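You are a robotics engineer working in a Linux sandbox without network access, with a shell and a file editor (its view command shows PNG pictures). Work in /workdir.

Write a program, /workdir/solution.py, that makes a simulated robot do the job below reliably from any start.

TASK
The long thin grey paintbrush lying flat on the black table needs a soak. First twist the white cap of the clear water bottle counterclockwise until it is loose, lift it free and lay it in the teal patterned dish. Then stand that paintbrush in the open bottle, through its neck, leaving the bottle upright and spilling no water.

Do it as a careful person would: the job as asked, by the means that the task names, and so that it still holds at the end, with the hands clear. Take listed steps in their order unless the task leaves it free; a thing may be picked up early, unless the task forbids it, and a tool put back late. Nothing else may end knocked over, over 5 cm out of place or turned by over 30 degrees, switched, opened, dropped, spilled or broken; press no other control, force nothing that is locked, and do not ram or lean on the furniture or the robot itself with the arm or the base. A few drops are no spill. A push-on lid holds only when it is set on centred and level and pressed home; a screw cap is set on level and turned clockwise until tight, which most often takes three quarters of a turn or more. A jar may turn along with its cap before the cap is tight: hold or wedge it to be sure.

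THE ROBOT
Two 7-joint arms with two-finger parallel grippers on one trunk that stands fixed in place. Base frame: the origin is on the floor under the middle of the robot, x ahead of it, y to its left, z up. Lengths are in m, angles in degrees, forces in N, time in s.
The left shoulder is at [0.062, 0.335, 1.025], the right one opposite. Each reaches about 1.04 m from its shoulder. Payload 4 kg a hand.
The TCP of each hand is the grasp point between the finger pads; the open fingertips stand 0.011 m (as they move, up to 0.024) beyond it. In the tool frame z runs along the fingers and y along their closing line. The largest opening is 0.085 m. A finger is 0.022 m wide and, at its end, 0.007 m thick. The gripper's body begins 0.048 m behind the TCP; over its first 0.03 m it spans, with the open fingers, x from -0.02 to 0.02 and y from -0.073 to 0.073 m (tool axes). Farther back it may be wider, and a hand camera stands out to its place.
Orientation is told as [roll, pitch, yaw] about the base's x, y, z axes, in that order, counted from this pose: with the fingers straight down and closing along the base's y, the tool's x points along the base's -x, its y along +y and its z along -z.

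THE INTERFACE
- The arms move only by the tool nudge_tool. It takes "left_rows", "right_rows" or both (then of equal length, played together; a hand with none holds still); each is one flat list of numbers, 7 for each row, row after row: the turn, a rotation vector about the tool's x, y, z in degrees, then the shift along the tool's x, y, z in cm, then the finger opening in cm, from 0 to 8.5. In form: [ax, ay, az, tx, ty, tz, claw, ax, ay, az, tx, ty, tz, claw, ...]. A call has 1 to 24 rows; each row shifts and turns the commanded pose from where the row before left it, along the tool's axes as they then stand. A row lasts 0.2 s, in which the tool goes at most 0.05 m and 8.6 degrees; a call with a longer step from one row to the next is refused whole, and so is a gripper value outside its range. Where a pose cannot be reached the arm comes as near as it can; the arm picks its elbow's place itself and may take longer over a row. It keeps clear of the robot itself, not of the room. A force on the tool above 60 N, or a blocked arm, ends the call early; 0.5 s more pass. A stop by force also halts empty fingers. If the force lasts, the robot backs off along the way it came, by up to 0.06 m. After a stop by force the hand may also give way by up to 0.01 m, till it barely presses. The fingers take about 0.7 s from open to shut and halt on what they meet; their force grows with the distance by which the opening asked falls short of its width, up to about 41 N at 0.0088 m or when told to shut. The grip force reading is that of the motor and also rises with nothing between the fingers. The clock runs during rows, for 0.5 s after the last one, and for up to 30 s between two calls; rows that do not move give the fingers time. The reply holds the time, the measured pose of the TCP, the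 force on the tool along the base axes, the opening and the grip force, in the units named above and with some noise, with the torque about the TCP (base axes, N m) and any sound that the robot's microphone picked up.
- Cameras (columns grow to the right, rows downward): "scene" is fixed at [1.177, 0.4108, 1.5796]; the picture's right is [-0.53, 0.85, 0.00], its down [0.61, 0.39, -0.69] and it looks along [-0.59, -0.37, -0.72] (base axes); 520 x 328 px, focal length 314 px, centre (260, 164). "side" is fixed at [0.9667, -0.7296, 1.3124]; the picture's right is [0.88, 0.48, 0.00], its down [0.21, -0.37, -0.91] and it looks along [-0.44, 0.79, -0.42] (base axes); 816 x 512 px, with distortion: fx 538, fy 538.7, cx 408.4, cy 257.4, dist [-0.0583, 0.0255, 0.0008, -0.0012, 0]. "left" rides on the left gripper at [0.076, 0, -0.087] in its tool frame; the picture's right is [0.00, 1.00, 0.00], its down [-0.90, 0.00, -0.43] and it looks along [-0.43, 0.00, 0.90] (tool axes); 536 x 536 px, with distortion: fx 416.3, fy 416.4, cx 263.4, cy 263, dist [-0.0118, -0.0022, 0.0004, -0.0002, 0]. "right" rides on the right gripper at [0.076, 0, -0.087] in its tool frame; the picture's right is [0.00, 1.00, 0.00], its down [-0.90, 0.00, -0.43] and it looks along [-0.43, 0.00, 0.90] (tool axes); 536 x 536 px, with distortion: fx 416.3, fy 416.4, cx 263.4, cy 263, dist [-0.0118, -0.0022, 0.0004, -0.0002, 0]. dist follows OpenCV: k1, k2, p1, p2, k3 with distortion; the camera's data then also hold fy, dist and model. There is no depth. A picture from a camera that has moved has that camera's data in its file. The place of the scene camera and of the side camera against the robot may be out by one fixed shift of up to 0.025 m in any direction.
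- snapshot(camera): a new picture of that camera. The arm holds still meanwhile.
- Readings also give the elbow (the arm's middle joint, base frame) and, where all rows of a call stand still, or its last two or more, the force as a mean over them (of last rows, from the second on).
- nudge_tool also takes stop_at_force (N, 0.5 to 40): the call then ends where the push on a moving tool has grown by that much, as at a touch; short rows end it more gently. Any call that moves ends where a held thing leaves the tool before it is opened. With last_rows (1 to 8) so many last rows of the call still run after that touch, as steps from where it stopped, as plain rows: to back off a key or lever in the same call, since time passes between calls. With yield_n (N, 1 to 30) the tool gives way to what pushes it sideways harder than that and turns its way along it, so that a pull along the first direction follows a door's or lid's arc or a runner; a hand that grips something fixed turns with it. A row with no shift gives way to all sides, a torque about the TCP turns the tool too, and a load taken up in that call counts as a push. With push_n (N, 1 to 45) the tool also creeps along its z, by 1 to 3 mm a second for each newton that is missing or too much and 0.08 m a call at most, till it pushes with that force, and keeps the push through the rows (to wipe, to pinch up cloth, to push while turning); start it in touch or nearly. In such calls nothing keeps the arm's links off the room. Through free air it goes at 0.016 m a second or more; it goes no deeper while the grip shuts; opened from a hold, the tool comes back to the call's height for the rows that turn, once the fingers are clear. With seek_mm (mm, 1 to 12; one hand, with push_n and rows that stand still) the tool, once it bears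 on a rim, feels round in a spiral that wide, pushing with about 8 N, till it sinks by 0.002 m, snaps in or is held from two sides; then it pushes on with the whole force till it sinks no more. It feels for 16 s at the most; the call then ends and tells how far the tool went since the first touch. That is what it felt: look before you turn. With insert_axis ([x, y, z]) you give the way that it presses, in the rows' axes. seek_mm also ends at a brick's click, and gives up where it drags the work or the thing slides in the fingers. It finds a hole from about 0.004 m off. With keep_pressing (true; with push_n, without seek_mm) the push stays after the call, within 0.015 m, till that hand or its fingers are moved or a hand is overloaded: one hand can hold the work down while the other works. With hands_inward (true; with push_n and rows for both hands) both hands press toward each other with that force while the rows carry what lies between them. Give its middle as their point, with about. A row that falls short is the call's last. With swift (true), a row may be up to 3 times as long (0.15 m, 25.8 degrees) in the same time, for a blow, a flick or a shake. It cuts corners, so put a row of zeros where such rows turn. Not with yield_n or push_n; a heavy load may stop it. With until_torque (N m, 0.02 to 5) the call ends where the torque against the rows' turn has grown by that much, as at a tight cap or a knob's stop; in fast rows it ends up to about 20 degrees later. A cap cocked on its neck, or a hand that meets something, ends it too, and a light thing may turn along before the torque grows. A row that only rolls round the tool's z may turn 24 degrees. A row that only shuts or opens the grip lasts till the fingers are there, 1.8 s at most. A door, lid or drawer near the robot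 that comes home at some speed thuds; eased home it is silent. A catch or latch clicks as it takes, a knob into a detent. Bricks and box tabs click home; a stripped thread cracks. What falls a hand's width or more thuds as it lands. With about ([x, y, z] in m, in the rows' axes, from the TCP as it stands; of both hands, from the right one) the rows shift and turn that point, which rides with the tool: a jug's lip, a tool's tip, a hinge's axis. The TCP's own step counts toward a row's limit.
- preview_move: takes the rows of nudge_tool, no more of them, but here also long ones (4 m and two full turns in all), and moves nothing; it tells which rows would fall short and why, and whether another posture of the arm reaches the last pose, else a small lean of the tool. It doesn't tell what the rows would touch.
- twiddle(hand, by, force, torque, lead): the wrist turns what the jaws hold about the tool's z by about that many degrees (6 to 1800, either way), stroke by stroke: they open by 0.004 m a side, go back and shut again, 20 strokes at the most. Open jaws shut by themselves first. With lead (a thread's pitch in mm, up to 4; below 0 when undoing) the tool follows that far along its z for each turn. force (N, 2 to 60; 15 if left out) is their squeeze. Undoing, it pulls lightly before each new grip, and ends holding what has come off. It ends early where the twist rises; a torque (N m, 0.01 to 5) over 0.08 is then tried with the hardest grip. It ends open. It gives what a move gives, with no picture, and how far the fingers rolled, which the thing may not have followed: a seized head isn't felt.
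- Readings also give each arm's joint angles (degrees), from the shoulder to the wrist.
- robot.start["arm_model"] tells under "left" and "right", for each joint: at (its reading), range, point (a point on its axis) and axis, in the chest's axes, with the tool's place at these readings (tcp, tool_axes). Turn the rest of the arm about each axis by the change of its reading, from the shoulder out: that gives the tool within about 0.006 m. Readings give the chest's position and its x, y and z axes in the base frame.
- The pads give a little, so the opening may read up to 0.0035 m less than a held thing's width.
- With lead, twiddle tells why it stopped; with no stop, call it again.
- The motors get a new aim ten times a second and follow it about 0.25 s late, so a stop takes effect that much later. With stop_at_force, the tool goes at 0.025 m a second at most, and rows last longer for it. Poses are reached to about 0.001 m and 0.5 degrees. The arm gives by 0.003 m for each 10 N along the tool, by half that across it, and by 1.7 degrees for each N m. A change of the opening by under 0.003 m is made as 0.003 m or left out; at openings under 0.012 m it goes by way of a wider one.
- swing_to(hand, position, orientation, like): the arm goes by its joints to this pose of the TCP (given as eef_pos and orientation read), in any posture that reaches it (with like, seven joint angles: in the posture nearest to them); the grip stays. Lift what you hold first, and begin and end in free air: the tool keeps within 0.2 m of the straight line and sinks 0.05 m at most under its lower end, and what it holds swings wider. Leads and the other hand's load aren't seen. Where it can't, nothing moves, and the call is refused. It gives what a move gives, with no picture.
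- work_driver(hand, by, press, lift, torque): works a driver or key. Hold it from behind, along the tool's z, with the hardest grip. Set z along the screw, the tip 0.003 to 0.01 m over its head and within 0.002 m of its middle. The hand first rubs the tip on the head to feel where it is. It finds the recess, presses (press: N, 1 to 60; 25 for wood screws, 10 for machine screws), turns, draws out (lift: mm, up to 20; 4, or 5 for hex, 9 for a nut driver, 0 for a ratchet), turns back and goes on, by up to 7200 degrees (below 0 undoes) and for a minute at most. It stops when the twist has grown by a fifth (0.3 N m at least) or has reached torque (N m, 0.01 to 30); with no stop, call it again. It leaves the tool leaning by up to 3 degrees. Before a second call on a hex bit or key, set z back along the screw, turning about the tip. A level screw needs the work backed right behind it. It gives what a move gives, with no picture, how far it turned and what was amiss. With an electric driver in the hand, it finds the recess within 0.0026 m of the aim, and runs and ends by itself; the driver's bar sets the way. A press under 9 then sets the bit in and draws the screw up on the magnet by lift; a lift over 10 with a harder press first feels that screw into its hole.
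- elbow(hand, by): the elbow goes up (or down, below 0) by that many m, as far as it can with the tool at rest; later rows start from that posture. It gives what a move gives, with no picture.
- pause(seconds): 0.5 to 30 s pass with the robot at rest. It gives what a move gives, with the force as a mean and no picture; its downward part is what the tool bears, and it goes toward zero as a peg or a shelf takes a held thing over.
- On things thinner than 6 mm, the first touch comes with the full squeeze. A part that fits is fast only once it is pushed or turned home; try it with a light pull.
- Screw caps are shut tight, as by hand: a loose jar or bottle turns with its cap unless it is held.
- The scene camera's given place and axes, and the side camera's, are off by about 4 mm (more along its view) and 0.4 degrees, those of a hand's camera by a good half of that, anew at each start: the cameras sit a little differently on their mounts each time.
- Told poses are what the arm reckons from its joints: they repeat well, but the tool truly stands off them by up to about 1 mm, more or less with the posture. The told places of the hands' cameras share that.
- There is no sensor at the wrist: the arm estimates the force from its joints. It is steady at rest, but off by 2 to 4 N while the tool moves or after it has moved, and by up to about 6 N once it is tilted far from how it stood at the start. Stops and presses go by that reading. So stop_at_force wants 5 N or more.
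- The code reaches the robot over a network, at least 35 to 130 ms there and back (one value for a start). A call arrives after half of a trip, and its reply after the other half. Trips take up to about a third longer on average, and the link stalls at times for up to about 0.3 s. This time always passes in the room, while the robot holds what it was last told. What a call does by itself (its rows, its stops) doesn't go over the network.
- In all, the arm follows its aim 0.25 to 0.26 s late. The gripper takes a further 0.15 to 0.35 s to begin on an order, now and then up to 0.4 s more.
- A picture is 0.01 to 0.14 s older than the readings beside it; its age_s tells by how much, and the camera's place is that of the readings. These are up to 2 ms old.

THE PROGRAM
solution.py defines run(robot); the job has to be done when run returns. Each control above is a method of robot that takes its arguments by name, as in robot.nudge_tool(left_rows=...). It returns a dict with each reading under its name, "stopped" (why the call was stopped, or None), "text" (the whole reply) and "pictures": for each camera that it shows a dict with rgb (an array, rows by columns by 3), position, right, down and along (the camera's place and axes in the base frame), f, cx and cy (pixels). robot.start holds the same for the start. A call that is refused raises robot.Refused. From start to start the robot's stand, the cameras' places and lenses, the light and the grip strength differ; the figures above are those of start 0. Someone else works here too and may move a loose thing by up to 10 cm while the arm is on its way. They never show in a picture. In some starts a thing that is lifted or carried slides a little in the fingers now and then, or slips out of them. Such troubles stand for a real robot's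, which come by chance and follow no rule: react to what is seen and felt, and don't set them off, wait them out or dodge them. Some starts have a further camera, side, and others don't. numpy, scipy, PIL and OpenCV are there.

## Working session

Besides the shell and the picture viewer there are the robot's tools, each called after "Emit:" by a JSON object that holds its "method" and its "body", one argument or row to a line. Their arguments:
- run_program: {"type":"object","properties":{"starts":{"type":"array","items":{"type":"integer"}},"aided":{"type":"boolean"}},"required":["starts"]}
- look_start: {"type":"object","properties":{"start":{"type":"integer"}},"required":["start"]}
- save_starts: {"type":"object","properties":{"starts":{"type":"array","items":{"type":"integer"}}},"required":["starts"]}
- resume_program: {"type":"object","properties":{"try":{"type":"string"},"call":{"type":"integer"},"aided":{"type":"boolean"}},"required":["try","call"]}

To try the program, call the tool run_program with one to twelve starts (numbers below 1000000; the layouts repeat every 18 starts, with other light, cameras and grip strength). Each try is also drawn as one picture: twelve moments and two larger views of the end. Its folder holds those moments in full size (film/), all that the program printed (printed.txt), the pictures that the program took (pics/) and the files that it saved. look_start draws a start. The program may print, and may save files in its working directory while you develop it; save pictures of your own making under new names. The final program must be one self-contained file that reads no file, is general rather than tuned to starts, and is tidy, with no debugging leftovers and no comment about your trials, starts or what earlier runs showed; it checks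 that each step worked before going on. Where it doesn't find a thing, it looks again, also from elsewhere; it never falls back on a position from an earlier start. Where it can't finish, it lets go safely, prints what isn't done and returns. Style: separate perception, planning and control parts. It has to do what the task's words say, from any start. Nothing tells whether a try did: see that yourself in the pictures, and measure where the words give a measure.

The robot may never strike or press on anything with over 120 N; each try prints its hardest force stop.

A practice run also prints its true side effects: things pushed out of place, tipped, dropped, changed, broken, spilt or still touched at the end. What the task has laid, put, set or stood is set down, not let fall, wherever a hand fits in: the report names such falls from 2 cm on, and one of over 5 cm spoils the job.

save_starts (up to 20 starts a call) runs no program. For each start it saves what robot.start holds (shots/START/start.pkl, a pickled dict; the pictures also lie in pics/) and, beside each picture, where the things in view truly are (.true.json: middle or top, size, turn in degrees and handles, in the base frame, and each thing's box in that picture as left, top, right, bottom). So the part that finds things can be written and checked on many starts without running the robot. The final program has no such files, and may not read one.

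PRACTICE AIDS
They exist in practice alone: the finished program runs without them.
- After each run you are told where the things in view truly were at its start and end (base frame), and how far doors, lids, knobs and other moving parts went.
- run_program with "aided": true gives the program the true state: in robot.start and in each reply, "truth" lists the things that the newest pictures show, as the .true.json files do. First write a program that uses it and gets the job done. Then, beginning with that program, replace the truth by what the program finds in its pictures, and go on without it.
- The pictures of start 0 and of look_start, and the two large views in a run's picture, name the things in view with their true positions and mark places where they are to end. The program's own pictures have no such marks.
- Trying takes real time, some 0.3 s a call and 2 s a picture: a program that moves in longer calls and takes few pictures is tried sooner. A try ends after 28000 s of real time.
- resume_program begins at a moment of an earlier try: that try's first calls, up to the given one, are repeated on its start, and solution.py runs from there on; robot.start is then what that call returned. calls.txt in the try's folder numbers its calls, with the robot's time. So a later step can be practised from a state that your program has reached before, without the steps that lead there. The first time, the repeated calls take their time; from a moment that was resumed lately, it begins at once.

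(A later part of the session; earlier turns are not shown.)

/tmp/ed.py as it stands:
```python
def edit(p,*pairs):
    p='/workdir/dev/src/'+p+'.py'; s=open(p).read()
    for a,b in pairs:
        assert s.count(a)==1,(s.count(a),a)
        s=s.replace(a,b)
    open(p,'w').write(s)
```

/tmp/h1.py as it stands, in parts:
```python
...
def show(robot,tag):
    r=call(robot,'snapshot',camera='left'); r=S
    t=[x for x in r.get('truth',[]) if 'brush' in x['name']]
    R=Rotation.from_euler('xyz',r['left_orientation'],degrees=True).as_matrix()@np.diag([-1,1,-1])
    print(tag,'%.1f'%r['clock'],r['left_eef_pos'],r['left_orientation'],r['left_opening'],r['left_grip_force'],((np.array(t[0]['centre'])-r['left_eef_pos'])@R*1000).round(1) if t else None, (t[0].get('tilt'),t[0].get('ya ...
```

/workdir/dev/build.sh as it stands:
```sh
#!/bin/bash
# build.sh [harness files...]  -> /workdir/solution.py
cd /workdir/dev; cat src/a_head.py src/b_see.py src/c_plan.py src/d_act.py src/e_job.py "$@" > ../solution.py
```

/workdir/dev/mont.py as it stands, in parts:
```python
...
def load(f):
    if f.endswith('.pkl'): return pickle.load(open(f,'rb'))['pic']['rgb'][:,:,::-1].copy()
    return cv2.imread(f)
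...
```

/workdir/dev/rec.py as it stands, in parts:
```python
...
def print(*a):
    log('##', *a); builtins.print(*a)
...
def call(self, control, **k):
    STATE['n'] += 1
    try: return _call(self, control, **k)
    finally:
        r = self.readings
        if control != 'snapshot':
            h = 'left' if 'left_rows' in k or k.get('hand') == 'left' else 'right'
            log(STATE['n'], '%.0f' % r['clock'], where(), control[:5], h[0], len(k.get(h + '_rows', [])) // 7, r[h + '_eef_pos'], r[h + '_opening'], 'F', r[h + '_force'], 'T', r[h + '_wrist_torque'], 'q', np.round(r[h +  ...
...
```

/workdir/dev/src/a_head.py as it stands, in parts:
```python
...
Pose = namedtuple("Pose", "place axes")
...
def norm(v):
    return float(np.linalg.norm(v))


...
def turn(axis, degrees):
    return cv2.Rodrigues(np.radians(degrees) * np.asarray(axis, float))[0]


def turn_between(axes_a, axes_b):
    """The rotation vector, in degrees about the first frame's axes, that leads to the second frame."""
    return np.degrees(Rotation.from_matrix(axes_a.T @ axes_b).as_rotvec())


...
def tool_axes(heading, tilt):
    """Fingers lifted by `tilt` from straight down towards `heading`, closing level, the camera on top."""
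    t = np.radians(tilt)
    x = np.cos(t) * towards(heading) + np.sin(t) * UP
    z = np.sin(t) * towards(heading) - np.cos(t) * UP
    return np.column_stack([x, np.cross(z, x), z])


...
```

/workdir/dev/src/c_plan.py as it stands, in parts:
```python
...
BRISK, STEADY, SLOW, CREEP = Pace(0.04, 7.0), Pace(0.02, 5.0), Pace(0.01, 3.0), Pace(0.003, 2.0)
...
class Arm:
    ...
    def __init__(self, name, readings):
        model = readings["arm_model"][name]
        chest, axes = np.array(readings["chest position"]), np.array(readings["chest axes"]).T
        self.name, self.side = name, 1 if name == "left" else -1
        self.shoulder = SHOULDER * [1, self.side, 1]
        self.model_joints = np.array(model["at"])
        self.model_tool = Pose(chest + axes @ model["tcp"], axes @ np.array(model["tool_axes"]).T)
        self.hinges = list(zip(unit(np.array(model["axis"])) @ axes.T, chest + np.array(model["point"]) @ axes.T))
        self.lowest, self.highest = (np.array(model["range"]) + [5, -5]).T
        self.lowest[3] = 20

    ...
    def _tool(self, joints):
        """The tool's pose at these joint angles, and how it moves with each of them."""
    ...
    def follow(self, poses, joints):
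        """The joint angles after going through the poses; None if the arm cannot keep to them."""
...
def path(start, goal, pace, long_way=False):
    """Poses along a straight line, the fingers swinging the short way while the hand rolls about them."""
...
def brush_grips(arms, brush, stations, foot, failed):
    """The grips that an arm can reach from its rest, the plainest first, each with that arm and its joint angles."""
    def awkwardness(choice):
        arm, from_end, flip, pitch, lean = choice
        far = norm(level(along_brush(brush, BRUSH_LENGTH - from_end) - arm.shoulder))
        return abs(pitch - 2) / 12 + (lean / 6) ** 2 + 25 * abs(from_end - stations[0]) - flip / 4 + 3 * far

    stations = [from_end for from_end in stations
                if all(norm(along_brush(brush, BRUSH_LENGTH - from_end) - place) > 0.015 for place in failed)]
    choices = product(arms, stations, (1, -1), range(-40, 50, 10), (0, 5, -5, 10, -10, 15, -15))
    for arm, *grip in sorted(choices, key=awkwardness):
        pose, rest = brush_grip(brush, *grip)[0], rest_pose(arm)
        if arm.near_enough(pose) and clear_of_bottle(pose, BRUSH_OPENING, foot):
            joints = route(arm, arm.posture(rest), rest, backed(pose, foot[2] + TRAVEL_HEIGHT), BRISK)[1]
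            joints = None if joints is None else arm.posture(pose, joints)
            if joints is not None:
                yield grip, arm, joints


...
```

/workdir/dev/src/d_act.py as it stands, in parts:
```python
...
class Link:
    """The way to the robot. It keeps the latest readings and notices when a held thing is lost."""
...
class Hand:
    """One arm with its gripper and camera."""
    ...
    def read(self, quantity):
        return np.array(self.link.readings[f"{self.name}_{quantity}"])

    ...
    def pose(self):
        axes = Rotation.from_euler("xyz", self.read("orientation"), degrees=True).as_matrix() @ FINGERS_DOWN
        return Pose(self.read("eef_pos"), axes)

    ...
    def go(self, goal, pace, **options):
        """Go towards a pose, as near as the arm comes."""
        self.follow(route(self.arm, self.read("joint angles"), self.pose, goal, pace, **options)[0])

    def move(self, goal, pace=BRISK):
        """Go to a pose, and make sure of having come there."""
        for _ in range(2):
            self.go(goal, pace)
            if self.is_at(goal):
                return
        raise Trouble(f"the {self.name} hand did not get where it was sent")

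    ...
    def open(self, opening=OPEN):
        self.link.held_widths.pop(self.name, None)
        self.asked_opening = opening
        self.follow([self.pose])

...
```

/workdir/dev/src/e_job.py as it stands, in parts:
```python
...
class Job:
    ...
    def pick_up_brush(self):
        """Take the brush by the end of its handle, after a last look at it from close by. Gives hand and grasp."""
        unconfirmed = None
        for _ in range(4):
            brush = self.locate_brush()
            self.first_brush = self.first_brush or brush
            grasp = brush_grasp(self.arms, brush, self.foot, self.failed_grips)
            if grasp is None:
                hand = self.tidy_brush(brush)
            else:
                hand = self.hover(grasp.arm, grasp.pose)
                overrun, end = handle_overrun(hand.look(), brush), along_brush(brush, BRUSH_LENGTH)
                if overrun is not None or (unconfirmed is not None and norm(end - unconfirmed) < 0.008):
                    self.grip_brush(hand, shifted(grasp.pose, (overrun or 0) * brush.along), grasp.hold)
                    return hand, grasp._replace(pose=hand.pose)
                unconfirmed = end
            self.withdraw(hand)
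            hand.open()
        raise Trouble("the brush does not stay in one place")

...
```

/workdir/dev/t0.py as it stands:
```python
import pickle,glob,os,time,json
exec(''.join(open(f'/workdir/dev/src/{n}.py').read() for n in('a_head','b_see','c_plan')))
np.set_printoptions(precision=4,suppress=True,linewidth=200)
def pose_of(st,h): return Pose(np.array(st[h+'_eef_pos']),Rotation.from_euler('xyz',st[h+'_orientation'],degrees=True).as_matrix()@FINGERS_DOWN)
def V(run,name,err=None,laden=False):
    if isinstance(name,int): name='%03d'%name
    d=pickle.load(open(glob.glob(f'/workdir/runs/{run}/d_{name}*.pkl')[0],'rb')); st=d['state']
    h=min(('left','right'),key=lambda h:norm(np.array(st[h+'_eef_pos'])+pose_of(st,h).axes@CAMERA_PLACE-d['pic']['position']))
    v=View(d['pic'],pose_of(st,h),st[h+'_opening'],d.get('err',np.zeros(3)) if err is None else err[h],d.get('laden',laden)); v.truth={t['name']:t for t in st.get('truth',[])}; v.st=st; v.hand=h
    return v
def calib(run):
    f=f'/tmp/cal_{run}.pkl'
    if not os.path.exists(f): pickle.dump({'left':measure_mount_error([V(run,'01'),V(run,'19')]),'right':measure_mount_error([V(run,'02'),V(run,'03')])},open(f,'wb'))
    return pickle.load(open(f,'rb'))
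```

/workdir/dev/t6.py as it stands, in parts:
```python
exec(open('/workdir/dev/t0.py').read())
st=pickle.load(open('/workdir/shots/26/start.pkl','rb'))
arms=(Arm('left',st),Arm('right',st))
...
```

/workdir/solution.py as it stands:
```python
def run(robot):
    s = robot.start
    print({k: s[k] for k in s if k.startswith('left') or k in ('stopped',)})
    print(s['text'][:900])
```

Emit:
{"method": "resume_program", "body": {
  "try": "020_start1004",
  "call": 91
}}

```text
start 1004: the program ran to its end; ended at 167 s after 0 calls; force stops 0; side effects: brush long is still touched; picture: runs/027_start1004/film.png
truly, at the start (base frame, m): water bottle middle [0.72, -0.14, 0.832], turned -90.0 degrees; grey paintbrush middle [0.69, 0.32, 0.746], turned 0.0 degrees; bottle cap middle [0.72, -0.142, 0.934], turned -90.0 degrees
truly, at the end (base frame, m): water bottle middle [0.721, -0.141, 0.832], turned -91.0 degrees; grey paintbrush middle [0.721, -0.139, 1.046], turned 142.0 degrees; bottle cap middle [0.7, -0.361, 0.764], turned -112.0 degrees; patterned dish middle [0.702, -0.364, 0.75], turned 166.0 degrees; filler crumb middle [0.862, -0.132, 0.741], turned -39.0 degrees; flowered mug middle [0.961, -0.195, 0.791], turned -154.0 degrees; daisy letter middle [0.888, -0.026, 0.758], turned -90.0 degrees; stencilled serif letter middle [0.763, 0.106, 0.755], turned -90.0 degrees
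{'stopped': None, 'left_eef_pos': [0.7113, -0.1238, 1.1364], 'left_orientation': [-93.0, -90.0, 37.5], 'left_force': [1.4, -0.1, 0.0], 'left_wrist_torque': [-0.15, -0.27, -0.38], 'left_opening': 0.0088, 'left_grip_force': 42.7, 'left_joint angles': [-5.9, 53.6, -52.9, 88.2, -139.8, 27.9, 5.4], 'left_elbow': [0.3931, 0.372, 1.2789], "left joints allow a turn about the tool's z of": [280.0, -240.0]}
clock: 166.9
left_eef_pos: [0.7113, -0.1238, 1.1364]
left_orientation: [-93.0, -90.0, 37.5]
left_force: [1.4, -0.1, 0.0]
left_wrist_torque: [-0.15, -0.27, -0.38]
left_opening: 0.0088
left_grip_force: 42.7
left_joint angles: [-5.9, 53.6, -52.9, 88.2, -139.8, 27.9, 5.4]
left_elbow: [0.3931, 0.372, 1.2789]
right_eef_pos: [0.612, -0.3524, 1.1543]
right_orientation: [-0.1, 29.8, 179.9]
right_force: [-0.8, 0.0, -0.7]
right_wrist_torque: [-0.05, -0.1, 0.24]
right_opening: 0.0851
right_grip_force: 0.0
right_joint angles: [-22.9, 13.3, -25.6, 80.3, 7.0, 57.9, -2.8]
right_elbow: [0.1441, -0.3719, 1.435]
left joints allow a turn about the tool's z of: [280.0, -240.0]
chest position: [0.0001, 0.0001, 1.0248]
chest axes: [[1.0, 0.0, 0.0], [0.0, 1.0, -0.0001], [0.0, 0.0001, 1.0]]
```

```bash
cd /workdir/dev; cat src/a_head.py src/b_see.py src/c_plan.py src/d_act.py > ../solution.py; cat >> ../solution.py <<'EOF'
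def run(robot):
    import pickle
    r = dict(robot.start)
    link = Link.__new__(Link); link.robot, link.readings, link.held_widths = robot, r, {}
    r['arm_model'] = ARM
    r['chest position'] = [0, 0, 1.025]
    h = Hand(link, 'left'); h.asked_opening = 0
    goal = Pose(h.pose.place, tool_axes(-60, 90))
    for i in range(60):
        fk = h.arm._tool(h.read('joint angles'))[0]
        print(i, h.read('orientation'), turn_between(goal.axes, h.pose.axes).round(1), turn_between(goal.axes, fk.axes).round(1))
        h.follow(path(h.pose, goal, STEADY))
EOF
python3 - <<'EOF'
import pickle,json
st=pickle.load(open('/workdir/shots/26/start.pkl','rb'))
open('/workdir/solution.py','a').write('\nARM = '+repr(json.loads(json.dumps(st['arm_model'],default=lambda x:x.tolist())))+'\n')
EOF
```

```text
(no output)
```

Emit:
{"method": "resume_program", "body": {
  "try": "020_start1004",
  "call": 89
}}

```text
start 1004: the program ran to its end; ended at 218 s after 61 calls; force stops 0; side effects: none; picture: runs/028_start1004/film.png
truly, at the start (base frame, m): water bottle middle [0.72, -0.14, 0.832], turned -90.0 degrees; grey paintbrush middle [0.69, 0.32, 0.746], turned 0.0 degrees; bottle cap middle [0.72, -0.142, 0.934], turned -90.0 degrees
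truly, at the end (base frame, m): water bottle middle [0.721, -0.141, 0.832], turned -91.0 degrees; grey paintbrush middle [0.789, -0.127, 0.746], turned 119.0 degrees; bottle cap middle [0.7, -0.361, 0.764], turned -112.0 degrees; stencilled serif letter middle [0.763, 0.106, 0.755], turned -90.0 degrees; daisy letter middle [0.888, -0.026, 0.758], turned -90.0 degrees; patterned dish middle [0.702, -0.364, 0.75], turned 166.0 degrees; filler crumb middle [0.862, -0.132, 0.741], turned -39.0 degrees; tub lid middle [0.954, 0.11, 0.789], turned -144.0 degrees; flowered mug middle [0.961, -0.195, 0.791], turned -154.0 degrees
.3   89.8 -145.5] [ 0.2  0.  -0.2] [ 0.3  0.  -0.2]
18 [-63.9  89.8  55.8] [-0.3 -0.1  0.2] [-0.3 -0.1  0.3]
19 [-60.8  89.9  59.5] [ 0.3 -0.   0.1] [ 0.3 -0.1  0.2]
20 [  96.2   89.8 -144. ] [-0.2  0.  -0.2] [-0.2  0.1 -0.3]
21 [-57.9  89.9  61.8] [-0.3 -0.1  0.1] [-0.2 -0.2  0.2]
22 [-59.3  89.9  60.9] [ 0.2 -0.1  0.1] [ 0.3 -0.1  0.2]
23 [-62.3  89.9  58. ] [ 0.3 -0.   0.1] [ 0.3 -0.1  0.3]
24 [166.5  89.5 -73.7] [-0.2  0.5 -0.1] [-0.3  0.5 -0.2]
25 [-14.4  89.7 105.8] [ 0.2 -0.3  0.1] [ 0.2 -0.3  0.1]
26 [-123.2   89.7   -3.5] [-0.3  0.2  0.3] [-0.2  0.2  0.4]
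27 [  60.8   89.6 -179. ] [ 0.2 -0.2 -0.3] [ 0.2 -0.2 -0.4]
28 [-117.6   89.8    2.5] [0.1 0.1 0.2] [0.2 0.2 0.2]
29 [ 139.5   89.7 -100.8] [-0.3  0.2 -0.2] [-0.4  0.2 -0.2]
30 [-19.7  89.7 100.5] [ 0.2 -0.3  0.1] [ 0.2 -0.4  0.2]
31 [-18.5  89.7 101.6] [ 0.1 -0.3  0.1] [ 0.2 -0.3  0.1]
32 [ 116.6   89.8 -123.6] [-0.2  0.1 -0.2] [-0.1  0.1 -0.3]
33 [ 114.9   89.8 -125.3] [-0.2  0.1 -0.2] [-0.1  0.1 -0.3]
34 [-88.7  89.9  31.6] [ 0.3 -0.   0.1] [0.3 0.  0.3]
35 [-93.1  89.8  26.8] [-0.1  0.   0.2] [-0.1 -0.   0.3]
36 [-89.4  90.   30.4] [-0.2  0.   0. ] [-0.1  0.   0.2]
37 [ 116.6   89.8 -123.1] [ 0.3  0.1 -0.2] [ 0.3  0.2 -0.3]
38 [-92.4  89.9  27.5] [-0.1  0.   0.1] [-0.1 -0.   0.2]
39 [-90.6  89.9  29.3] [-0.1  0.   0.1] [-0.2 -0.   0.2]
40 [ 123.3   90.  -116.5] [ 0.2  0.  -0. ] [ 0.2  0.1 -0.1]
41 [ 129.6   90.  -110.2] [0.2 0.  0. ] [ 0.1  0.1 -0.1]
42 [ 136.4   90.  -103.9] [-0.3  0.  -0. ] [-0.3  0.1 -0. ]
43 [ 117.8   89.9 -122. ] [ 0.2  0.  -0.1] [ 0.2  0.1 -0.2]
44 [ 136.4   90.  -103.9] [-0.3  0.  -0. ] [-0.2  0.1 -0.1]
45 [ 123.4   89.9 -116.4] [ 0.2  0.1 -0.1] [ 0.2  0.2 -0.2]
46 [ 130.3   89.9 -109.5] [ 0.2  0.1 -0.1] [ 0.2  0.2 -0.2]
47 [-90.2  89.7  29.5] [-0.3  0.   0.3] [-0.2  0.   0.4]
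48 [ 123.7   89.9 -116.2] [ 0.1  0.1 -0.1] [ 0.2  0.2 -0.2]
49 [ 129.6   89.9 -110.2] [ 0.2  0.1 -0.1] [ 0.2  0.1 -0.1]
50 [ 38.1  89.6 157.9] [-0.2 -0.3 -0.2] [-0.4 -0.3 -0.2]
51 [-90.4  89.7  29.3] [-0.3  0.   0.3] [-0.2  0.1  0.4]
52 [ 130.    89.9 -109.8] [ 0.2  0.1 -0.1] [ 0.2  0.1 -0.2]
53 [ 135.8   90.  -104. ] [ 0.2  0.  -0. ] [ 0.3  0.1 -0.1]
54 [ 135.7   90.  -104.5] [-0.2  0.  -0. ] [-0.2  0.1 -0.1]
55 [ 130.1   89.9 -110.2] [-0.3  0.1 -0.1] [-0.3  0.1 -0.2]
56 [-91.   89.7  29.3] [0.3 0.  0.3] [0.2 0.1 0.3]
57 [ 124.9   89.9 -114.9] [ 0.2  0.1 -0.1] [ 0.2  0.2 -0.2]
58 [ 128.9   90.  -111.4] [-0.3  0.  -0. ] [-0.2  0.1 -0.1]
59 [ 123.6   89.9 -116.2] [ 0.2  0.1 -0.1] [ 0.2  0.2 -0.2]
```

```bash
cd /workdir; python3 - <<'EOF'
s=open('solution.py').read()
a=s.index("    goal = Pose(h.pose.place, tool_axes(-60, 90))"); b=s.index("\nARM =")
s=s[:a]+'''    goal = Pose(h.pose.place, tool_axes(-60, 90) @ turn(UP, 180))
    n = 0
    for i in range(400):
        fk = h.arm._tool(h.read('joint angles'))[0]
        n += abs(h.read('orientation')[1]) == 90
        if norm(turn_between(fk.axes, h.pose.axes)) > 0.6 or norm(turn_between(goal.axes, h.pose.axes)) > 1 or i < 6:
            print(i, h.read('orientation'), turn_between(goal.axes, h.pose.axes).round(1), turn_between(goal.axes, fk.axes).round(1), h.read('joint angles'))
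        if i % 4: link.call('nudge_tool', left_rows=[0, 0, 0, 0, 0, 0, 0])
        else: h.follow(path(h.pose, goal, STEADY))
    print('at 90:', n)
'''+s[b:]
open('solution.py','w').write(s)
EOF
```

```text
(no output)
```

Emit:
{"method": "resume_program", "body": {
  "try": "020_start1004",
  "call": 89
}}

```text
start 1004: the program ran to its end; ended at 470 s after 400 calls; force stops 0; side effects: brush long is still touched; picture: runs/029_start1004/film.png
truly, at the start (base frame, m): water bottle middle [0.72, -0.14, 0.832], turned -90.0 degrees; grey paintbrush middle [0.69, 0.32, 0.746], turned 0.0 degrees; bottle cap middle [0.72, -0.142, 0.934], turned -90.0 degrees
truly, at the end (base frame, m): water bottle middle [0.721, -0.141, 0.832], turned -91.0 degrees; grey paintbrush middle [0.722, -0.14, 1.046], turned 119.0 degrees; bottle cap middle [0.7, -0.361, 0.764], turned -112.0 degrees; patterned dish middle [0.702, -0.364, 0.75], turned 166.0 degrees; filler crumb middle [0.862, -0.132, 0.741], turned -39.0 degrees; flowered mug middle [0.961, -0.195, 0.791], turned -154.0 degrees; daisy letter middle [0.888, -0.026, 0.758], turned -90.0 degrees; stencilled serif letter middle [0.763, 0.106, 0.755], turned -90.0 degrees
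0 [-19. -90. -41.] [0. 0. 0.] [-0.2  0.   0.1] [ -10.2   60.3  -63.2   84.6 -127.7   20.1    3.2]
1 [-108.3  -90.    48.5] [-0.2 -0.  -0. ] [-0.3  0.  -0. ] [ -10.3   60.4  -63.2   84.6 -127.6   20.1    3.1]
2 [-101.5  -90.    41.7] [-0.2 -0.  -0. ] [-0.3 -0.  -0.1] [ -10.3   60.4  -63.3   84.6 -127.6   20.1    3.1]
3 [-101.3  -90.    41.5] [-0.2 -0.   0. ] [-0.3 -0.  -0.1] [ -10.3   60.4  -63.3   84.6 -127.6   20.1    3.1]
4 [-106.2  -90.    46.4] [-0.2 -0.   0. ] [-0.3 -0.  -0.1] [ -10.3   60.4  -63.3   84.6 -127.6   20.1    3.1]
5 [-105.3  -90.    45.5] [-0.2 -0.  -0. ] [-0.3 -0.  -0.1] [ -10.3   60.4  -63.3   84.6 -127.6   20.1    3.1]
at 90: 378
```

```bash
cd /workdir/dev; python3 - <<'EOF'
exec(open('/tmp/ed.py').read())
edit('c_plan',('range(-40, 50, 10)','range(-38, 50, 10)'))
edit('d_act',('''        for _ in range(2):
            self.go(goal, pace)''','''        for _ in range(4):
            self.go(goal, pace)'''))
EOF
./build.sh rec.py h_mix.py
```

```text
(no output)
```

Emit:
{"method": "run_program", "body": {
  "starts": [37,38,39,40,41,42,43,44]
}}

```text
start 37: the program ran to its end; ended at 351 s after 244 calls; force stops 0; side effects: bottle/cap tipped; picture: runs/030_start37/film.png
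truly, at the start (base frame, m): water bottle middle [0.77, -0.14, 0.832], turned -90.0 degrees; grey paintbrush middle [0.74, 0.32, 0.746], turned 0.0 degrees
truly, at the end (base frame, m): water bottle middle [0.771, -0.14, 0.832], turned -90.0 degrees; grey paintbrush middle [0.74, 0.32, 0.746], turned 0.0 degrees; patterned dish middle [0.752, -0.364, 0.75], turned 166.0 degrees
SHIFT bottle [ 0.096 -0.021  0.   ]
Trouble: the bottle is no longer where it was.
DROP cap at 4 of 22 [ 0.767 -0.214  0.989]
Trouble: dropped on purpose.
Trouble: the cap is not to be found.
Trouble: the cap is not to be found.
Trouble: the cap is not to be found.
Trouble: the cap is not to be found.
Trouble: the cap is not to be found.
Trouble: the cap is not to be found.
Trouble: the cap is not to be found.
Trouble: the cap is not to be found.
Trouble: the cap is not to be found.
Trouble: the cap is not to be found.
Not done: take the cap off and lay it in the dish; stand the brush in the bottle.

start 38: the program ran to its end; ended at 358 s after 244 calls; force stops 0; side effects: bottle/cap tipped; picture: runs/030_start38/film.png
truly, at the start (base frame, m): water bottle middle [0.72, -0.14, 0.832], turned -90.0 degrees; grey paintbrush middle [0.69, 0.32, 0.746], turned 0.0 degrees; bottle cap middle [0.72, -0.142, 0.934], turned -90.0 degrees
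truly, at the end (base frame, m): water bottle middle [0.722, -0.14, 0.832], turned -90.0 degrees; grey paintbrush middle [0.69, 0.32, 0.746], turned 0.0 degrees; patterned dish middle [0.702, -0.364, 0.75], turned 166.0 degrees; bottle cap middle [0.67, -0.219, 0.754], turned 37.0 degrees
truly, parts that move: phone cover turns from 0 (shut) to 175 (open) degrees: -0 at the start, -0 to -0 on the way, -0 at the end
SHIFT bottle [-0.025 -0.019  0.   ]
Trouble: the bottle is no longer where it was.
DROP cap at 2 of 22 [ 0.717 -0.176  0.99 ]
Trouble: dropped on purpose.
Trouble: the cap is not to be found.
Trouble: the cap is not to be found.
Trouble: the cap is not to be found.
Trouble: the cap is not to be found.
Trouble: the cap is not to be found.
Trouble: the cap is not to be found.
Trouble: the cap is not to be found.
Trouble: the cap is not to be found.
Trouble: the cap is not to be found.
Trouble: the cap is not to be found.
Not done: take the cap off and lay it in the dish; stand the brush in the bottle.

start 39: the program ran to its end; ended at 405 s after 264 calls; force stops 0; side effects: bottle/cap tipped; picture: runs/030_start39/film.png
truly, at the start (base frame, m): water bottle middle [0.77, -0.09, 0.832], turned -90.0 degrees; grey paintbrush middle [0.74, 0.37, 0.746], turned 0.0 degrees; bottle cap middle [0.77, -0.092, 0.934], turned -90.0 degrees
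truly, at the end (base frame, m): water bottle middle [0.77, -0.091, 0.832], turned -89.0 degrees; grey paintbrush middle [0.74, 0.37, 0.746], turned 0.0 degrees; bottle cap middle [0.684, -0.3, 0.762], turned -163.0 degrees; patterned dish middle [0.752, -0.314, 0.75], turned 166.0 degrees
SHIFT bottle [-0.043 -0.034  0.   ]
Trouble: the bottle is no longer where it was.
DROP cap at 12 of 22 [ 0.752 -0.318  0.987]
Trouble: dropped on purpose.
Trouble: the cap is not to be found.
Trouble: the cap is not to be found.
Trouble: the cap is not to be found.
Trouble: the cap is not to be found.
Trouble: the cap is not to be found.
Trouble: the cap is not to be found.
Trouble: the cap is not to be found.
Trouble: the cap is not to be found.
Trouble: the cap is not to be found.
Trouble: the cap is not to be found.
Not done: take the cap off and lay it in the dish; stand the brush in the bottle.

start 40: the program ran to its end; ended at 358 s after 243 calls; force stops 0; side effects: bottle/cap tipped; picture: runs/030_start40/film.png
truly, at the start (base frame, m): water bottle middle [0.77, -0.14, 0.832], turned -90.0 degrees; grey paintbrush middle [0.74, 0.32, 0.746], turned 0.0 degrees
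truly, at the end (base frame, m): water bottle middle [0.771, -0.141, 0.832], turned -90.0 degrees; grey paintbrush middle [0.74, 0.32, 0.746], turned 0.0 degrees; patterned dish middle [0.752, -0.364, 0.75], turned 166.0 degrees
SHIFT bottle [-0.001  0.062  0.   ]
Trouble: the bottle is no longer where it was.
DROP cap at 1 of 22 [ 0.767 -0.159  0.988]
Trouble: dropped on purpose.
Trouble: the cap is not to be found.
Trouble: the cap is not to be found.
Trouble: the cap is not to be found.
Trouble: the cap is not to be found.
Trouble: the cap is not to be found.
Trouble: the cap is not to be found.
Trouble: the cap is not to be found.
Trouble: the cap is not to be found.
Trouble: the cap is not to be found.
Trouble: the cap is not to be found.
Not done: take the cap off and lay it in the dish; stand the brush in the bottle.

start 41: the program ran to its end; ended at 353 s after 246 calls; force stops 0; side effects: bottle/cap tipped; bottle/cap on the floor; picture: runs/030_start41/film.png
truly, at the start (base frame, m): water bottle middle [0.72, -0.14, 0.832], turned -90.0 degrees; grey paintbrush middle [0.69, 0.32, 0.746], turned 0.0 degrees; bottle cap middle [0.72, -0.142, 0.934], turned -90.0 degrees
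truly, at the end (base frame, m): water bottle middle [0.721, -0.141, 0.832], turned -91.0 degrees; grey paintbrush middle [0.69, 0.32, 0.746], turned 0.0 degrees; patterned dish middle [0.702, -0.364, 0.75], turned 166.0 degrees
truly, parts that move: phone cover turns from 0 (shut) to 175 (open) degrees: -0 at the start, -0 to -0 on the way, -0 at the end
SHIFT bottle [0.071 0.044 0.   ]
Trouble: the bottle is no longer where it was.
DROP cap at 13 of 22 [ 0.7   -0.362  0.968]
Trouble: dropped on purpose.
Trouble: the cap is not to be found.
Trouble: the cap is not to be found.
Trouble: the cap is not to be found.
Trouble: the cap is not to be found.
Trouble: the cap is not to be found.
Trouble: the cap is not to be found.
Trouble: the cap is not to be found.
Trouble: the cap is not to be found.
Trouble: the cap is not to be found.
Trouble: the cap is not to be found.
Not done: take the cap off and lay it in the dish; stand the brush in the bottle.

start 42: the program ran to its end; ended at 359 s after 243 calls; force stops 0; side effects: bottle/cap tipped; bottle/cap on the floor; picture: runs/030_start42/film.png
truly, at the start (base frame, m): water bottle middle [0.77, -0.09, 0.832], turned -90.0 degrees; grey paintbrush middle [0.74, 0.37, 0.746], turned 0.0 degrees; bottle cap middle [0.77, -0.092, 0.934], turned -90.0 degrees
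truly, at the end (base frame, m): water bottle middle [0.771, -0.091, 0.832], turned -89.0 degrees; grey paintbrush middle [0.74, 0.37, 0.746], turned 0.0 degrees; patterned dish middle [0.752, -0.314, 0.75], turned 166.0 degrees
SHIFT bottle [0.071 0.012 0.   ]
Trouble: the bottle is no longer where it was.
DROP cap at 9 of 22 [ 0.758 -0.262  0.987]
Trouble: dropped on purpose.
Trouble: the cap is not to be found.
Trouble: the cap is not to be found.
Trouble: the cap is not to be found.
Trouble: the cap is not to be found.
Trouble: the cap is not to be found.
Trouble: the cap is not to be found.
Trouble: the cap is not to be found.
Trouble: the cap is not to be found.
Trouble: the cap is not to be found.
Trouble: the cap is not to be found.
Not done: take the cap off and lay it in the dish; stand the brush in the bottle.

start 43: the program ran to its end; ended at 370 s after 257 calls; force stops 0; side effects: bottle/cap tipped; picture: runs/030_start43/film.png
truly, at the start (base frame, m): water bottle middle [0.77, -0.14, 0.832], turned -90.0 degrees; grey paintbrush middle [0.74, 0.32, 0.746], turned 0.0 degrees; bottle cap middle [0.77, -0.142, 0.934], turned -90.0 degrees
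truly, at the end (base frame, m): water bottle middle [0.771, -0.14, 0.832], turned -90.0 degrees; grey paintbrush middle [0.74, 0.32, 0.746], turned 0.0 degrees; patterned dish middle [0.752, -0.364, 0.75], turned 166.0 degrees
SHIFT bottle [ 0.035 -0.022  0.   ]
Trouble: the bottle is no longer where it was.
DROP cap at 1 of 22 [ 0.769 -0.16   0.991]
Trouble: dropped on purpose.
Trouble: the cap is not to be found.
Trouble: the cap is not to be found.
Trouble: the cap is not to be found.
Trouble: the cap is not to be found.
Trouble: the cap is not to be found.
Trouble: the cap is not to be found.
Trouble: the cap is not to be found.
Trouble: the cap is not to be found.
Trouble: the cap is not to be found.
Trouble: the cap is not to be found.
Not done: take the cap off and lay it in the dish; stand the brush in the bottle.

start 44: the program ran to its end; ended at 396 s after 264 calls; force stops 0; side effects: bottle/cap tipped; picture: runs/030_start44/film.png
truly, at the start (base frame, m): water bottle middle [0.72, -0.14, 0.832], turned -90.0 degrees; grey paintbrush middle [0.69, 0.32, 0.746], turned 0.0 degrees
truly, at the end (base frame, m): water bottle middle [0.721, -0.141, 0.832], turned -91.0 degrees; grey paintbrush middle [0.69, 0.32, 0.746], turned 0.0 degrees; patterned dish middle [0.702, -0.364, 0.75], turned 166.0 degrees; bottle cap middle [0.721, -0.216, 0.754], turned -19.0 degrees
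truly, parts that move: phone cover turns from 0 (shut) to 175 (open) degrees: -0 at the start, -0 to -0 on the way, -0 at the end
SHIFT bottle [-0.08   0.022  0.   ]
Trouble: the bottle is no longer where it was.
DROP cap at 2 of 22 [ 0.718 -0.177  0.989]
Trouble: dropped on purpose.
Trouble: the cap is not to be found.
Trouble: the cap is not to be found.
Trouble: the cap is not to be found.
Trouble: the cap is not to be found.
Trouble: the cap is not to be found.
Trouble: the cap is not to be found.
Trouble: the cap is not to be found.
Trouble: the cap is not to be found.
Trouble: the cap is not to be found.
Trouble: the cap is not to be found.
Not done: take the cap off and lay it in the dish; stand the brush in the bottle.
```

```bash
cd /workdir/runs; cat /tmp/show.py; for s in 37 38 39 40 43 44; do echo == $s; grep -n "pic.*locate_loose\|loose_caps" 030_start$s/log.txt | head -14 | cut -c1-200; done
```

```text
import sys; exec(open('/workdir/dev/t0.py').read())
run=sys.argv[1]; ims=[]
for n in sys.argv[3:]:
    d=pickle.load(open(f'/workdir/runs/{run}/d_%03d.pkl'%int(n),'rb')); im=np.ascontiguousarray(np.asarray(d['pic']['rgb'],np.uint8)[...,::-1]); cv2.putText(im,n,(5,25),0,0.8,(0,255,255),2); ims.append(im)
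c=int(sys.argv[2])
while len(ims)%c: ims.append(np.zeros_like(ims[0]))
cv2.imwrite('/tmp/show.png',np.vstack([np.hstack(ims[i:i+c]) for i in range(0,len(ims),c)]))
== 37
111:   pic 21 right pick_up_cap>locate_loose_cap>search>look_from
112:       loose_caps ()
113:90 151 pick_up_cap>locate_loose_cap>search>look_from>travel nudge r 6 [0.6604, 0.0002, 1.1553] 0.0851 F [-0.6, -2.5, -0.6] T [0.18, -0.11, 0.19] q [ 18  34 -26  50  18  69  -9] Lz 1.1539 
114:   pic 22 right pick_up_cap>locate_loose_cap>search>look_from
115:       loose_caps ()
116:92 155 pick_up_cap>locate_loose_cap>search>look_from>travel nudge r 12 [0.6215, -0.45, 1.1533] 0.0851 F [-2.1, -0.6, 0.9] T [0.08, -0.1, 0.18] q [-25  16 -17  77   6  58  -4] Lz 1.1539 
117:   pic 23 right pick_up_cap>locate_loose_cap>search>look_from
118:       loose_caps ()
119:94 156 pick_up_cap>locate_loose_cap>search>look_from>travel nudge r 6 [0.7607, -0.3, 1.1541] 0.0851 F [-2.2, -1.0, 1.7] T [-0.04, 0.02, 0.14] q [ -9  25 -18  72  14  40  -9] Lz 1.1541 
120:   pic 24 right pick_up_cap>locate_loose_cap>search>look_from
121:       loose_caps (([1.1674 0.0748 0.7653] -144.3697))
122:96 159 pick_up_cap>locate_loose_cap>search>look_from>travel nudge r 7 [0.7598, -0.0501, 1.1549] 0.0851 F [-1.5, -1.4, 1.1] T [0.12, 0.05, 0.2] q [ 11  33 -21  60  18  44 -10] Lz 1.154 
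123:   pic 25 right pick_up_cap>locate_loose_cap>search>look_from
124:       loose_caps (([0.9027 0.4032 0.7653] -142.7761))
== 38
108:   pic 20 right pick_up_cap>locate_loose_cap>search>look_from
109:       loose_caps ()
110:88 164 pick_up_cap>locate_loose_cap>search>look_from>travel nudge r 5 [0.6595, -0.0018, 1.1558] 0.0851 F [0.0, -1.5, -0.5] T [0.13, -0.08, 0.11] q [ 14  34 -32  51  23  70 -10] Lz 1.1537 
111:   pic 21 right pick_up_cap>locate_loose_cap>search>look_from
112:       loose_caps ()
113:90 168 pick_up_cap>locate_loose_cap>search>look_from>travel nudge r 12 [0.6211, -0.4473, 1.1554] 0.0851 F [0.3, -0.4, -0.3] T [0.02, -0.01, 0.08] q [-27  16 -21  77   8  59  -6] Lz 1.1537 
114:   pic 22 right pick_up_cap>locate_loose_cap>search>look_from
115:       loose_caps ()
116:92 170 pick_up_cap>locate_loose_cap>search>look_from>travel nudge r 6 [0.759, -0.3021, 1.1559] 0.0851 F [1.5, -2.6, 0.0] T [0.23, 0.21, 0.32] q [-13  26 -24  72  18  39 -11] Lz 1.1537 
117:   pic 23 right pick_up_cap>locate_loose_cap>search>look_from
118:       loose_caps (([1.1056 0.0791 0.7645] -145.9216))
119:94 172 pick_up_cap>locate_loose_cap>search>look_from>travel nudge r 7 [0.7601, -0.0493, 1.1541] 0.0851 F [0.8, -0.6, -0.7] T [0.23, -0.08, 0.1] q [  8  34 -27  59  24  45 -13] Lz 1.1537 
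120:   pic 24 right pick_up_cap>locate_loose_cap>search>look_from
121:       loose_caps (([1.1691 0.3455 0.7645] -162.8650) ([1.1066 0.0498 0.7645] -150.7575))
== 39
111:   pic 21 right pick_up_cap>locate_loose_cap>search>look_from
112:       loose_caps ()
113:90 168 pick_up_cap>locate_loose_cap>search>look_from>travel nudge r 6 [0.6594, -0.0012, 1.1564] 0.0846 F [2.3, 0.8, -1.0] T [-0.05, 0.46, 0.04] q [ 18  33 -24  51  17  68  -8] Lz 1.1542 
114:   pic 22 right pick_up_cap>locate_loose_cap>search>look_from
115:       loose_caps ()
116:92 172 pick_up_cap>locate_loose_cap>search>look_from>travel nudge r 12 [0.6221, -0.4492, 1.1531] 0.0846 F [1.4, 0.9, 0.5] T [0.01, 0.28, -0.22] q [-21  15 -12  77   4  58  -2] Lz 1.1542 
117:   pic 23 right pick_up_cap>locate_loose_cap>search>look_from
118:       loose_caps (([ 0.6775 -0.3085  0.7643] 152.9400))
119:94 175 pick_up_cap>locate_loose_cap>look_from>travel nudge r 6 [0.6359, -0.3096, 0.9921] 0.0846 F [0.2, 0.2, -0.2] T [0.08, 0.04, -0.08] q [ -9  23 -14  96  10  34  -8] Lz 1.1542 
120:   pic 24 right pick_up_cap>locate_loose_cap>look_from
121:       loose_caps ()
122:96 177 pick_up_cap>locate_loose_cap>search>look_from>travel nudge r 6 [0.7596, -0.3003, 1.1552] 0.0846 F [1.5, -0.1, 0.6] T [0.24, 0.25, -0.06] q [ -6  25 -14  72  10  39  -6] Lz 1.1542 
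123:   pic 25 right pick_up_cap>locate_loose_cap>search>look_from
124:       loose_caps ()
== 40
109:   pic 20 right pick_up_cap>locate_loose_cap>search>look_from
110:       loose_caps (([ 0.9873 -0.2036  0.7633] -178.2872))
111:89 159 pick_up_cap>locate_loose_cap>search>look_from>travel nudge r 6 [0.6603, 0.001, 1.155] 0.0853 F [-0.4, -0.2, -0.5] T [0.09, -0.16, -0.02] q [ 16  34 -28  51  20  69  -9] Lz 1.1538 
112:   pic 21 right pick_up_cap>locate_loose_cap>search>look_from
113:       loose_caps ()
114:91 162 pick_up_cap>locate_loose_cap>search>look_from>travel nudge r 12 [0.6191, -0.4513, 1.1549] 0.0853 F [1.1, 1.4, -0.3] T [-0.13, 0.2, -0.13] q [-25  15 -17  78   6  58  -3] Lz 1.1538 
115:   pic 22 right pick_up_cap>locate_loose_cap>search>look_from
116:       loose_caps ()
117:93 165 pick_up_cap>locate_loose_cap>search>look_from>travel nudge r 6 [0.7595, -0.3014, 1.1554] 0.0853 F [1.1, 2.6, 0.5] T [-0.19, 0.18, -0.28] q [ -9  25 -18  72  14  40  -9] Lz 1.1538 
118:   pic 23 right pick_up_cap>locate_loose_cap>search>look_from
119:       loose_caps ()
120:95 168 pick_up_cap>locate_loose_cap>search>look_from>travel nudge r 7 [0.7616, -0.0498, 1.1548] 0.0853 F [1.2, 3.8, 1.4] T [-0.43, 0.17, -0.36] q [ 10  34 -23  59  20  45 -11] Lz 1.1538 
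121:   pic 24 right pick_up_cap>locate_loose_cap>search>look_from
122:       loose_caps ()
== 43
110:   pic 21 right pick_up_cap>locate_loose_cap>search>look_from
111:       loose_caps (([ 0.9917 -0.2031  0.7649] -178.9457))
112:89 156 pick_up_cap>locate_loose_cap>search>look_from>travel nudge r 5 [0.6613, 0.0, 1.1557] 0.0853 F [-0.4, -0.6, -3.8] T [0.08, -0.28, -0.05] q [ 17  34 -26  51  19  68  -9] Lz 1.1545 
113:   pic 22 right pick_up_cap>locate_loose_cap>search>look_from
114:       loose_caps ()
115:91 159 pick_up_cap>locate_loose_cap>search>look_from>travel nudge r 12 [0.6208, -0.4505, 1.1541] 0.0853 F [-1.9, -1.2, -3.2] T [0.04, -0.41, 0.13] q [-25  16 -17  77   6  59  -4] Lz 1.1545 
116:   pic 23 right pick_up_cap>locate_loose_cap>search>look_from
117:       loose_caps (([ 1.0151 -0.197   0.7649] -169.3325) ([ 0.8149 -0.2355  0.7649] 67.5053))
118:93 162 pick_up_cap>locate_loose_cap>look_from>travel nudge r 8 [0.7746, -0.2411, 0.9908] 0.0853 F [-1.2, -1.2, -2.9] T [0.11, -0.24, -0.01] q [ -2  42 -18  64  17  48  -9] Lz 1.1545 
119:   pic 24 right pick_up_cap>locate_loose_cap>look_from
120:       loose_caps ()
121:95 164 pick_up_cap>locate_loose_cap>search>look_from>travel nudge r 5 [0.7584, -0.2992, 1.1554] 0.0853 F [-2.0, -1.2, -3.4] T [0.07, -0.54, 0.04] q [-10  25 -20  73  15  39 -10] Lz 1.1544 
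122:   pic 25 right pick_up_cap>locate_loose_cap>search>look_from
123:       loose_caps (([1.3769 0.148  0.7649] 69.9500))
== 44
110:   pic 20 right pick_up_cap>locate_loose_cap>search>look_from
111:       loose_caps ()
112:90 166 pick_up_cap>locate_loose_cap>search>look_from>travel nudge r 6 [0.6592, 0.0004, 1.1541] 0.0853 F [-0.7, 1.1, -0.8] T [0.08, -0.3, -0.14] q [ 15  34 -32  51  23  69 -10] Lz 1.1535 
113:   pic 21 right pick_up_cap>locate_loose_cap>search>look_from
114:       loose_caps ()
115:92 169 pick_up_cap>locate_loose_cap>search>look_from>travel nudge r 12 [0.6189, -0.4513, 1.1533] 0.0853 F [0.3, 1.2, 0.3] T [-0.03, 0.07, -0.1] q [-28  15 -21  78   8  58  -5] Lz 1.1535 
116:   pic 22 right pick_up_cap>locate_loose_cap>search>look_from
117:       loose_caps (([ 0.9532 -0.1968  0.7618] -161.4535))
118:94 172 pick_up_cap>locate_loose_cap>look_from>travel nudge r 10 [0.8806, -0.2079, 0.9867] 0.0853 F [0.6, -2.4, 1.0] T [0.53, 0.12, 0.24] q [  2  55 -21  43  22  49  -9] Lz 1.1535 
119:   pic 23 right pick_up_cap>locate_loose_cap>look_from
120:       loose_caps ()
121:96 174 pick_up_cap>locate_loose_cap>search>look_from>travel nudge r 6 [0.7596, -0.2998, 1.1541] 0.0853 F [-1.6, 0.8, -0.6] T [0.12, -0.14, -0.08] q [-13  26 -25  73  19  39 -12] Lz 1.1535 
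122:   pic 24 right pick_up_cap>locate_loose_cap>search>look_from
123:       loose_caps ()
```

```bash
cd /workdir; cat > /tmp/show2.py <<'EOF'
import sys; exec(open('/workdir/dev/t0.py').read())
ims=[]
for a in sys.argv[2:]:
    run,n=a.split(':')
    d=pickle.load(open(f'/workdir/runs/{run}/d_%03d.pkl'%int(n),'rb')); im=np.ascontiguousarray(np.asarray(d['pic']['rgb'],np.uint8)[...,::-1]); cv2.putText(im,a,(5,25),0,0.7,(0,255,255),2); ims.append(im)
c=int(sys.argv[1])
while len(ims)%c: ims.append(np.zeros_like(ims[0]))
cv2.imwrite('/tmp/show.png',np.vstack([np.hstack(ims[i:i+c]) for i in range(0,len(ims),c)]))
EOF
python3 /tmp/show2.py 3 030_start37:21 030_start38:20 030_start39:24 030_start40:20 030_start43:24 030_start44:20
```

```text
(no output)
```

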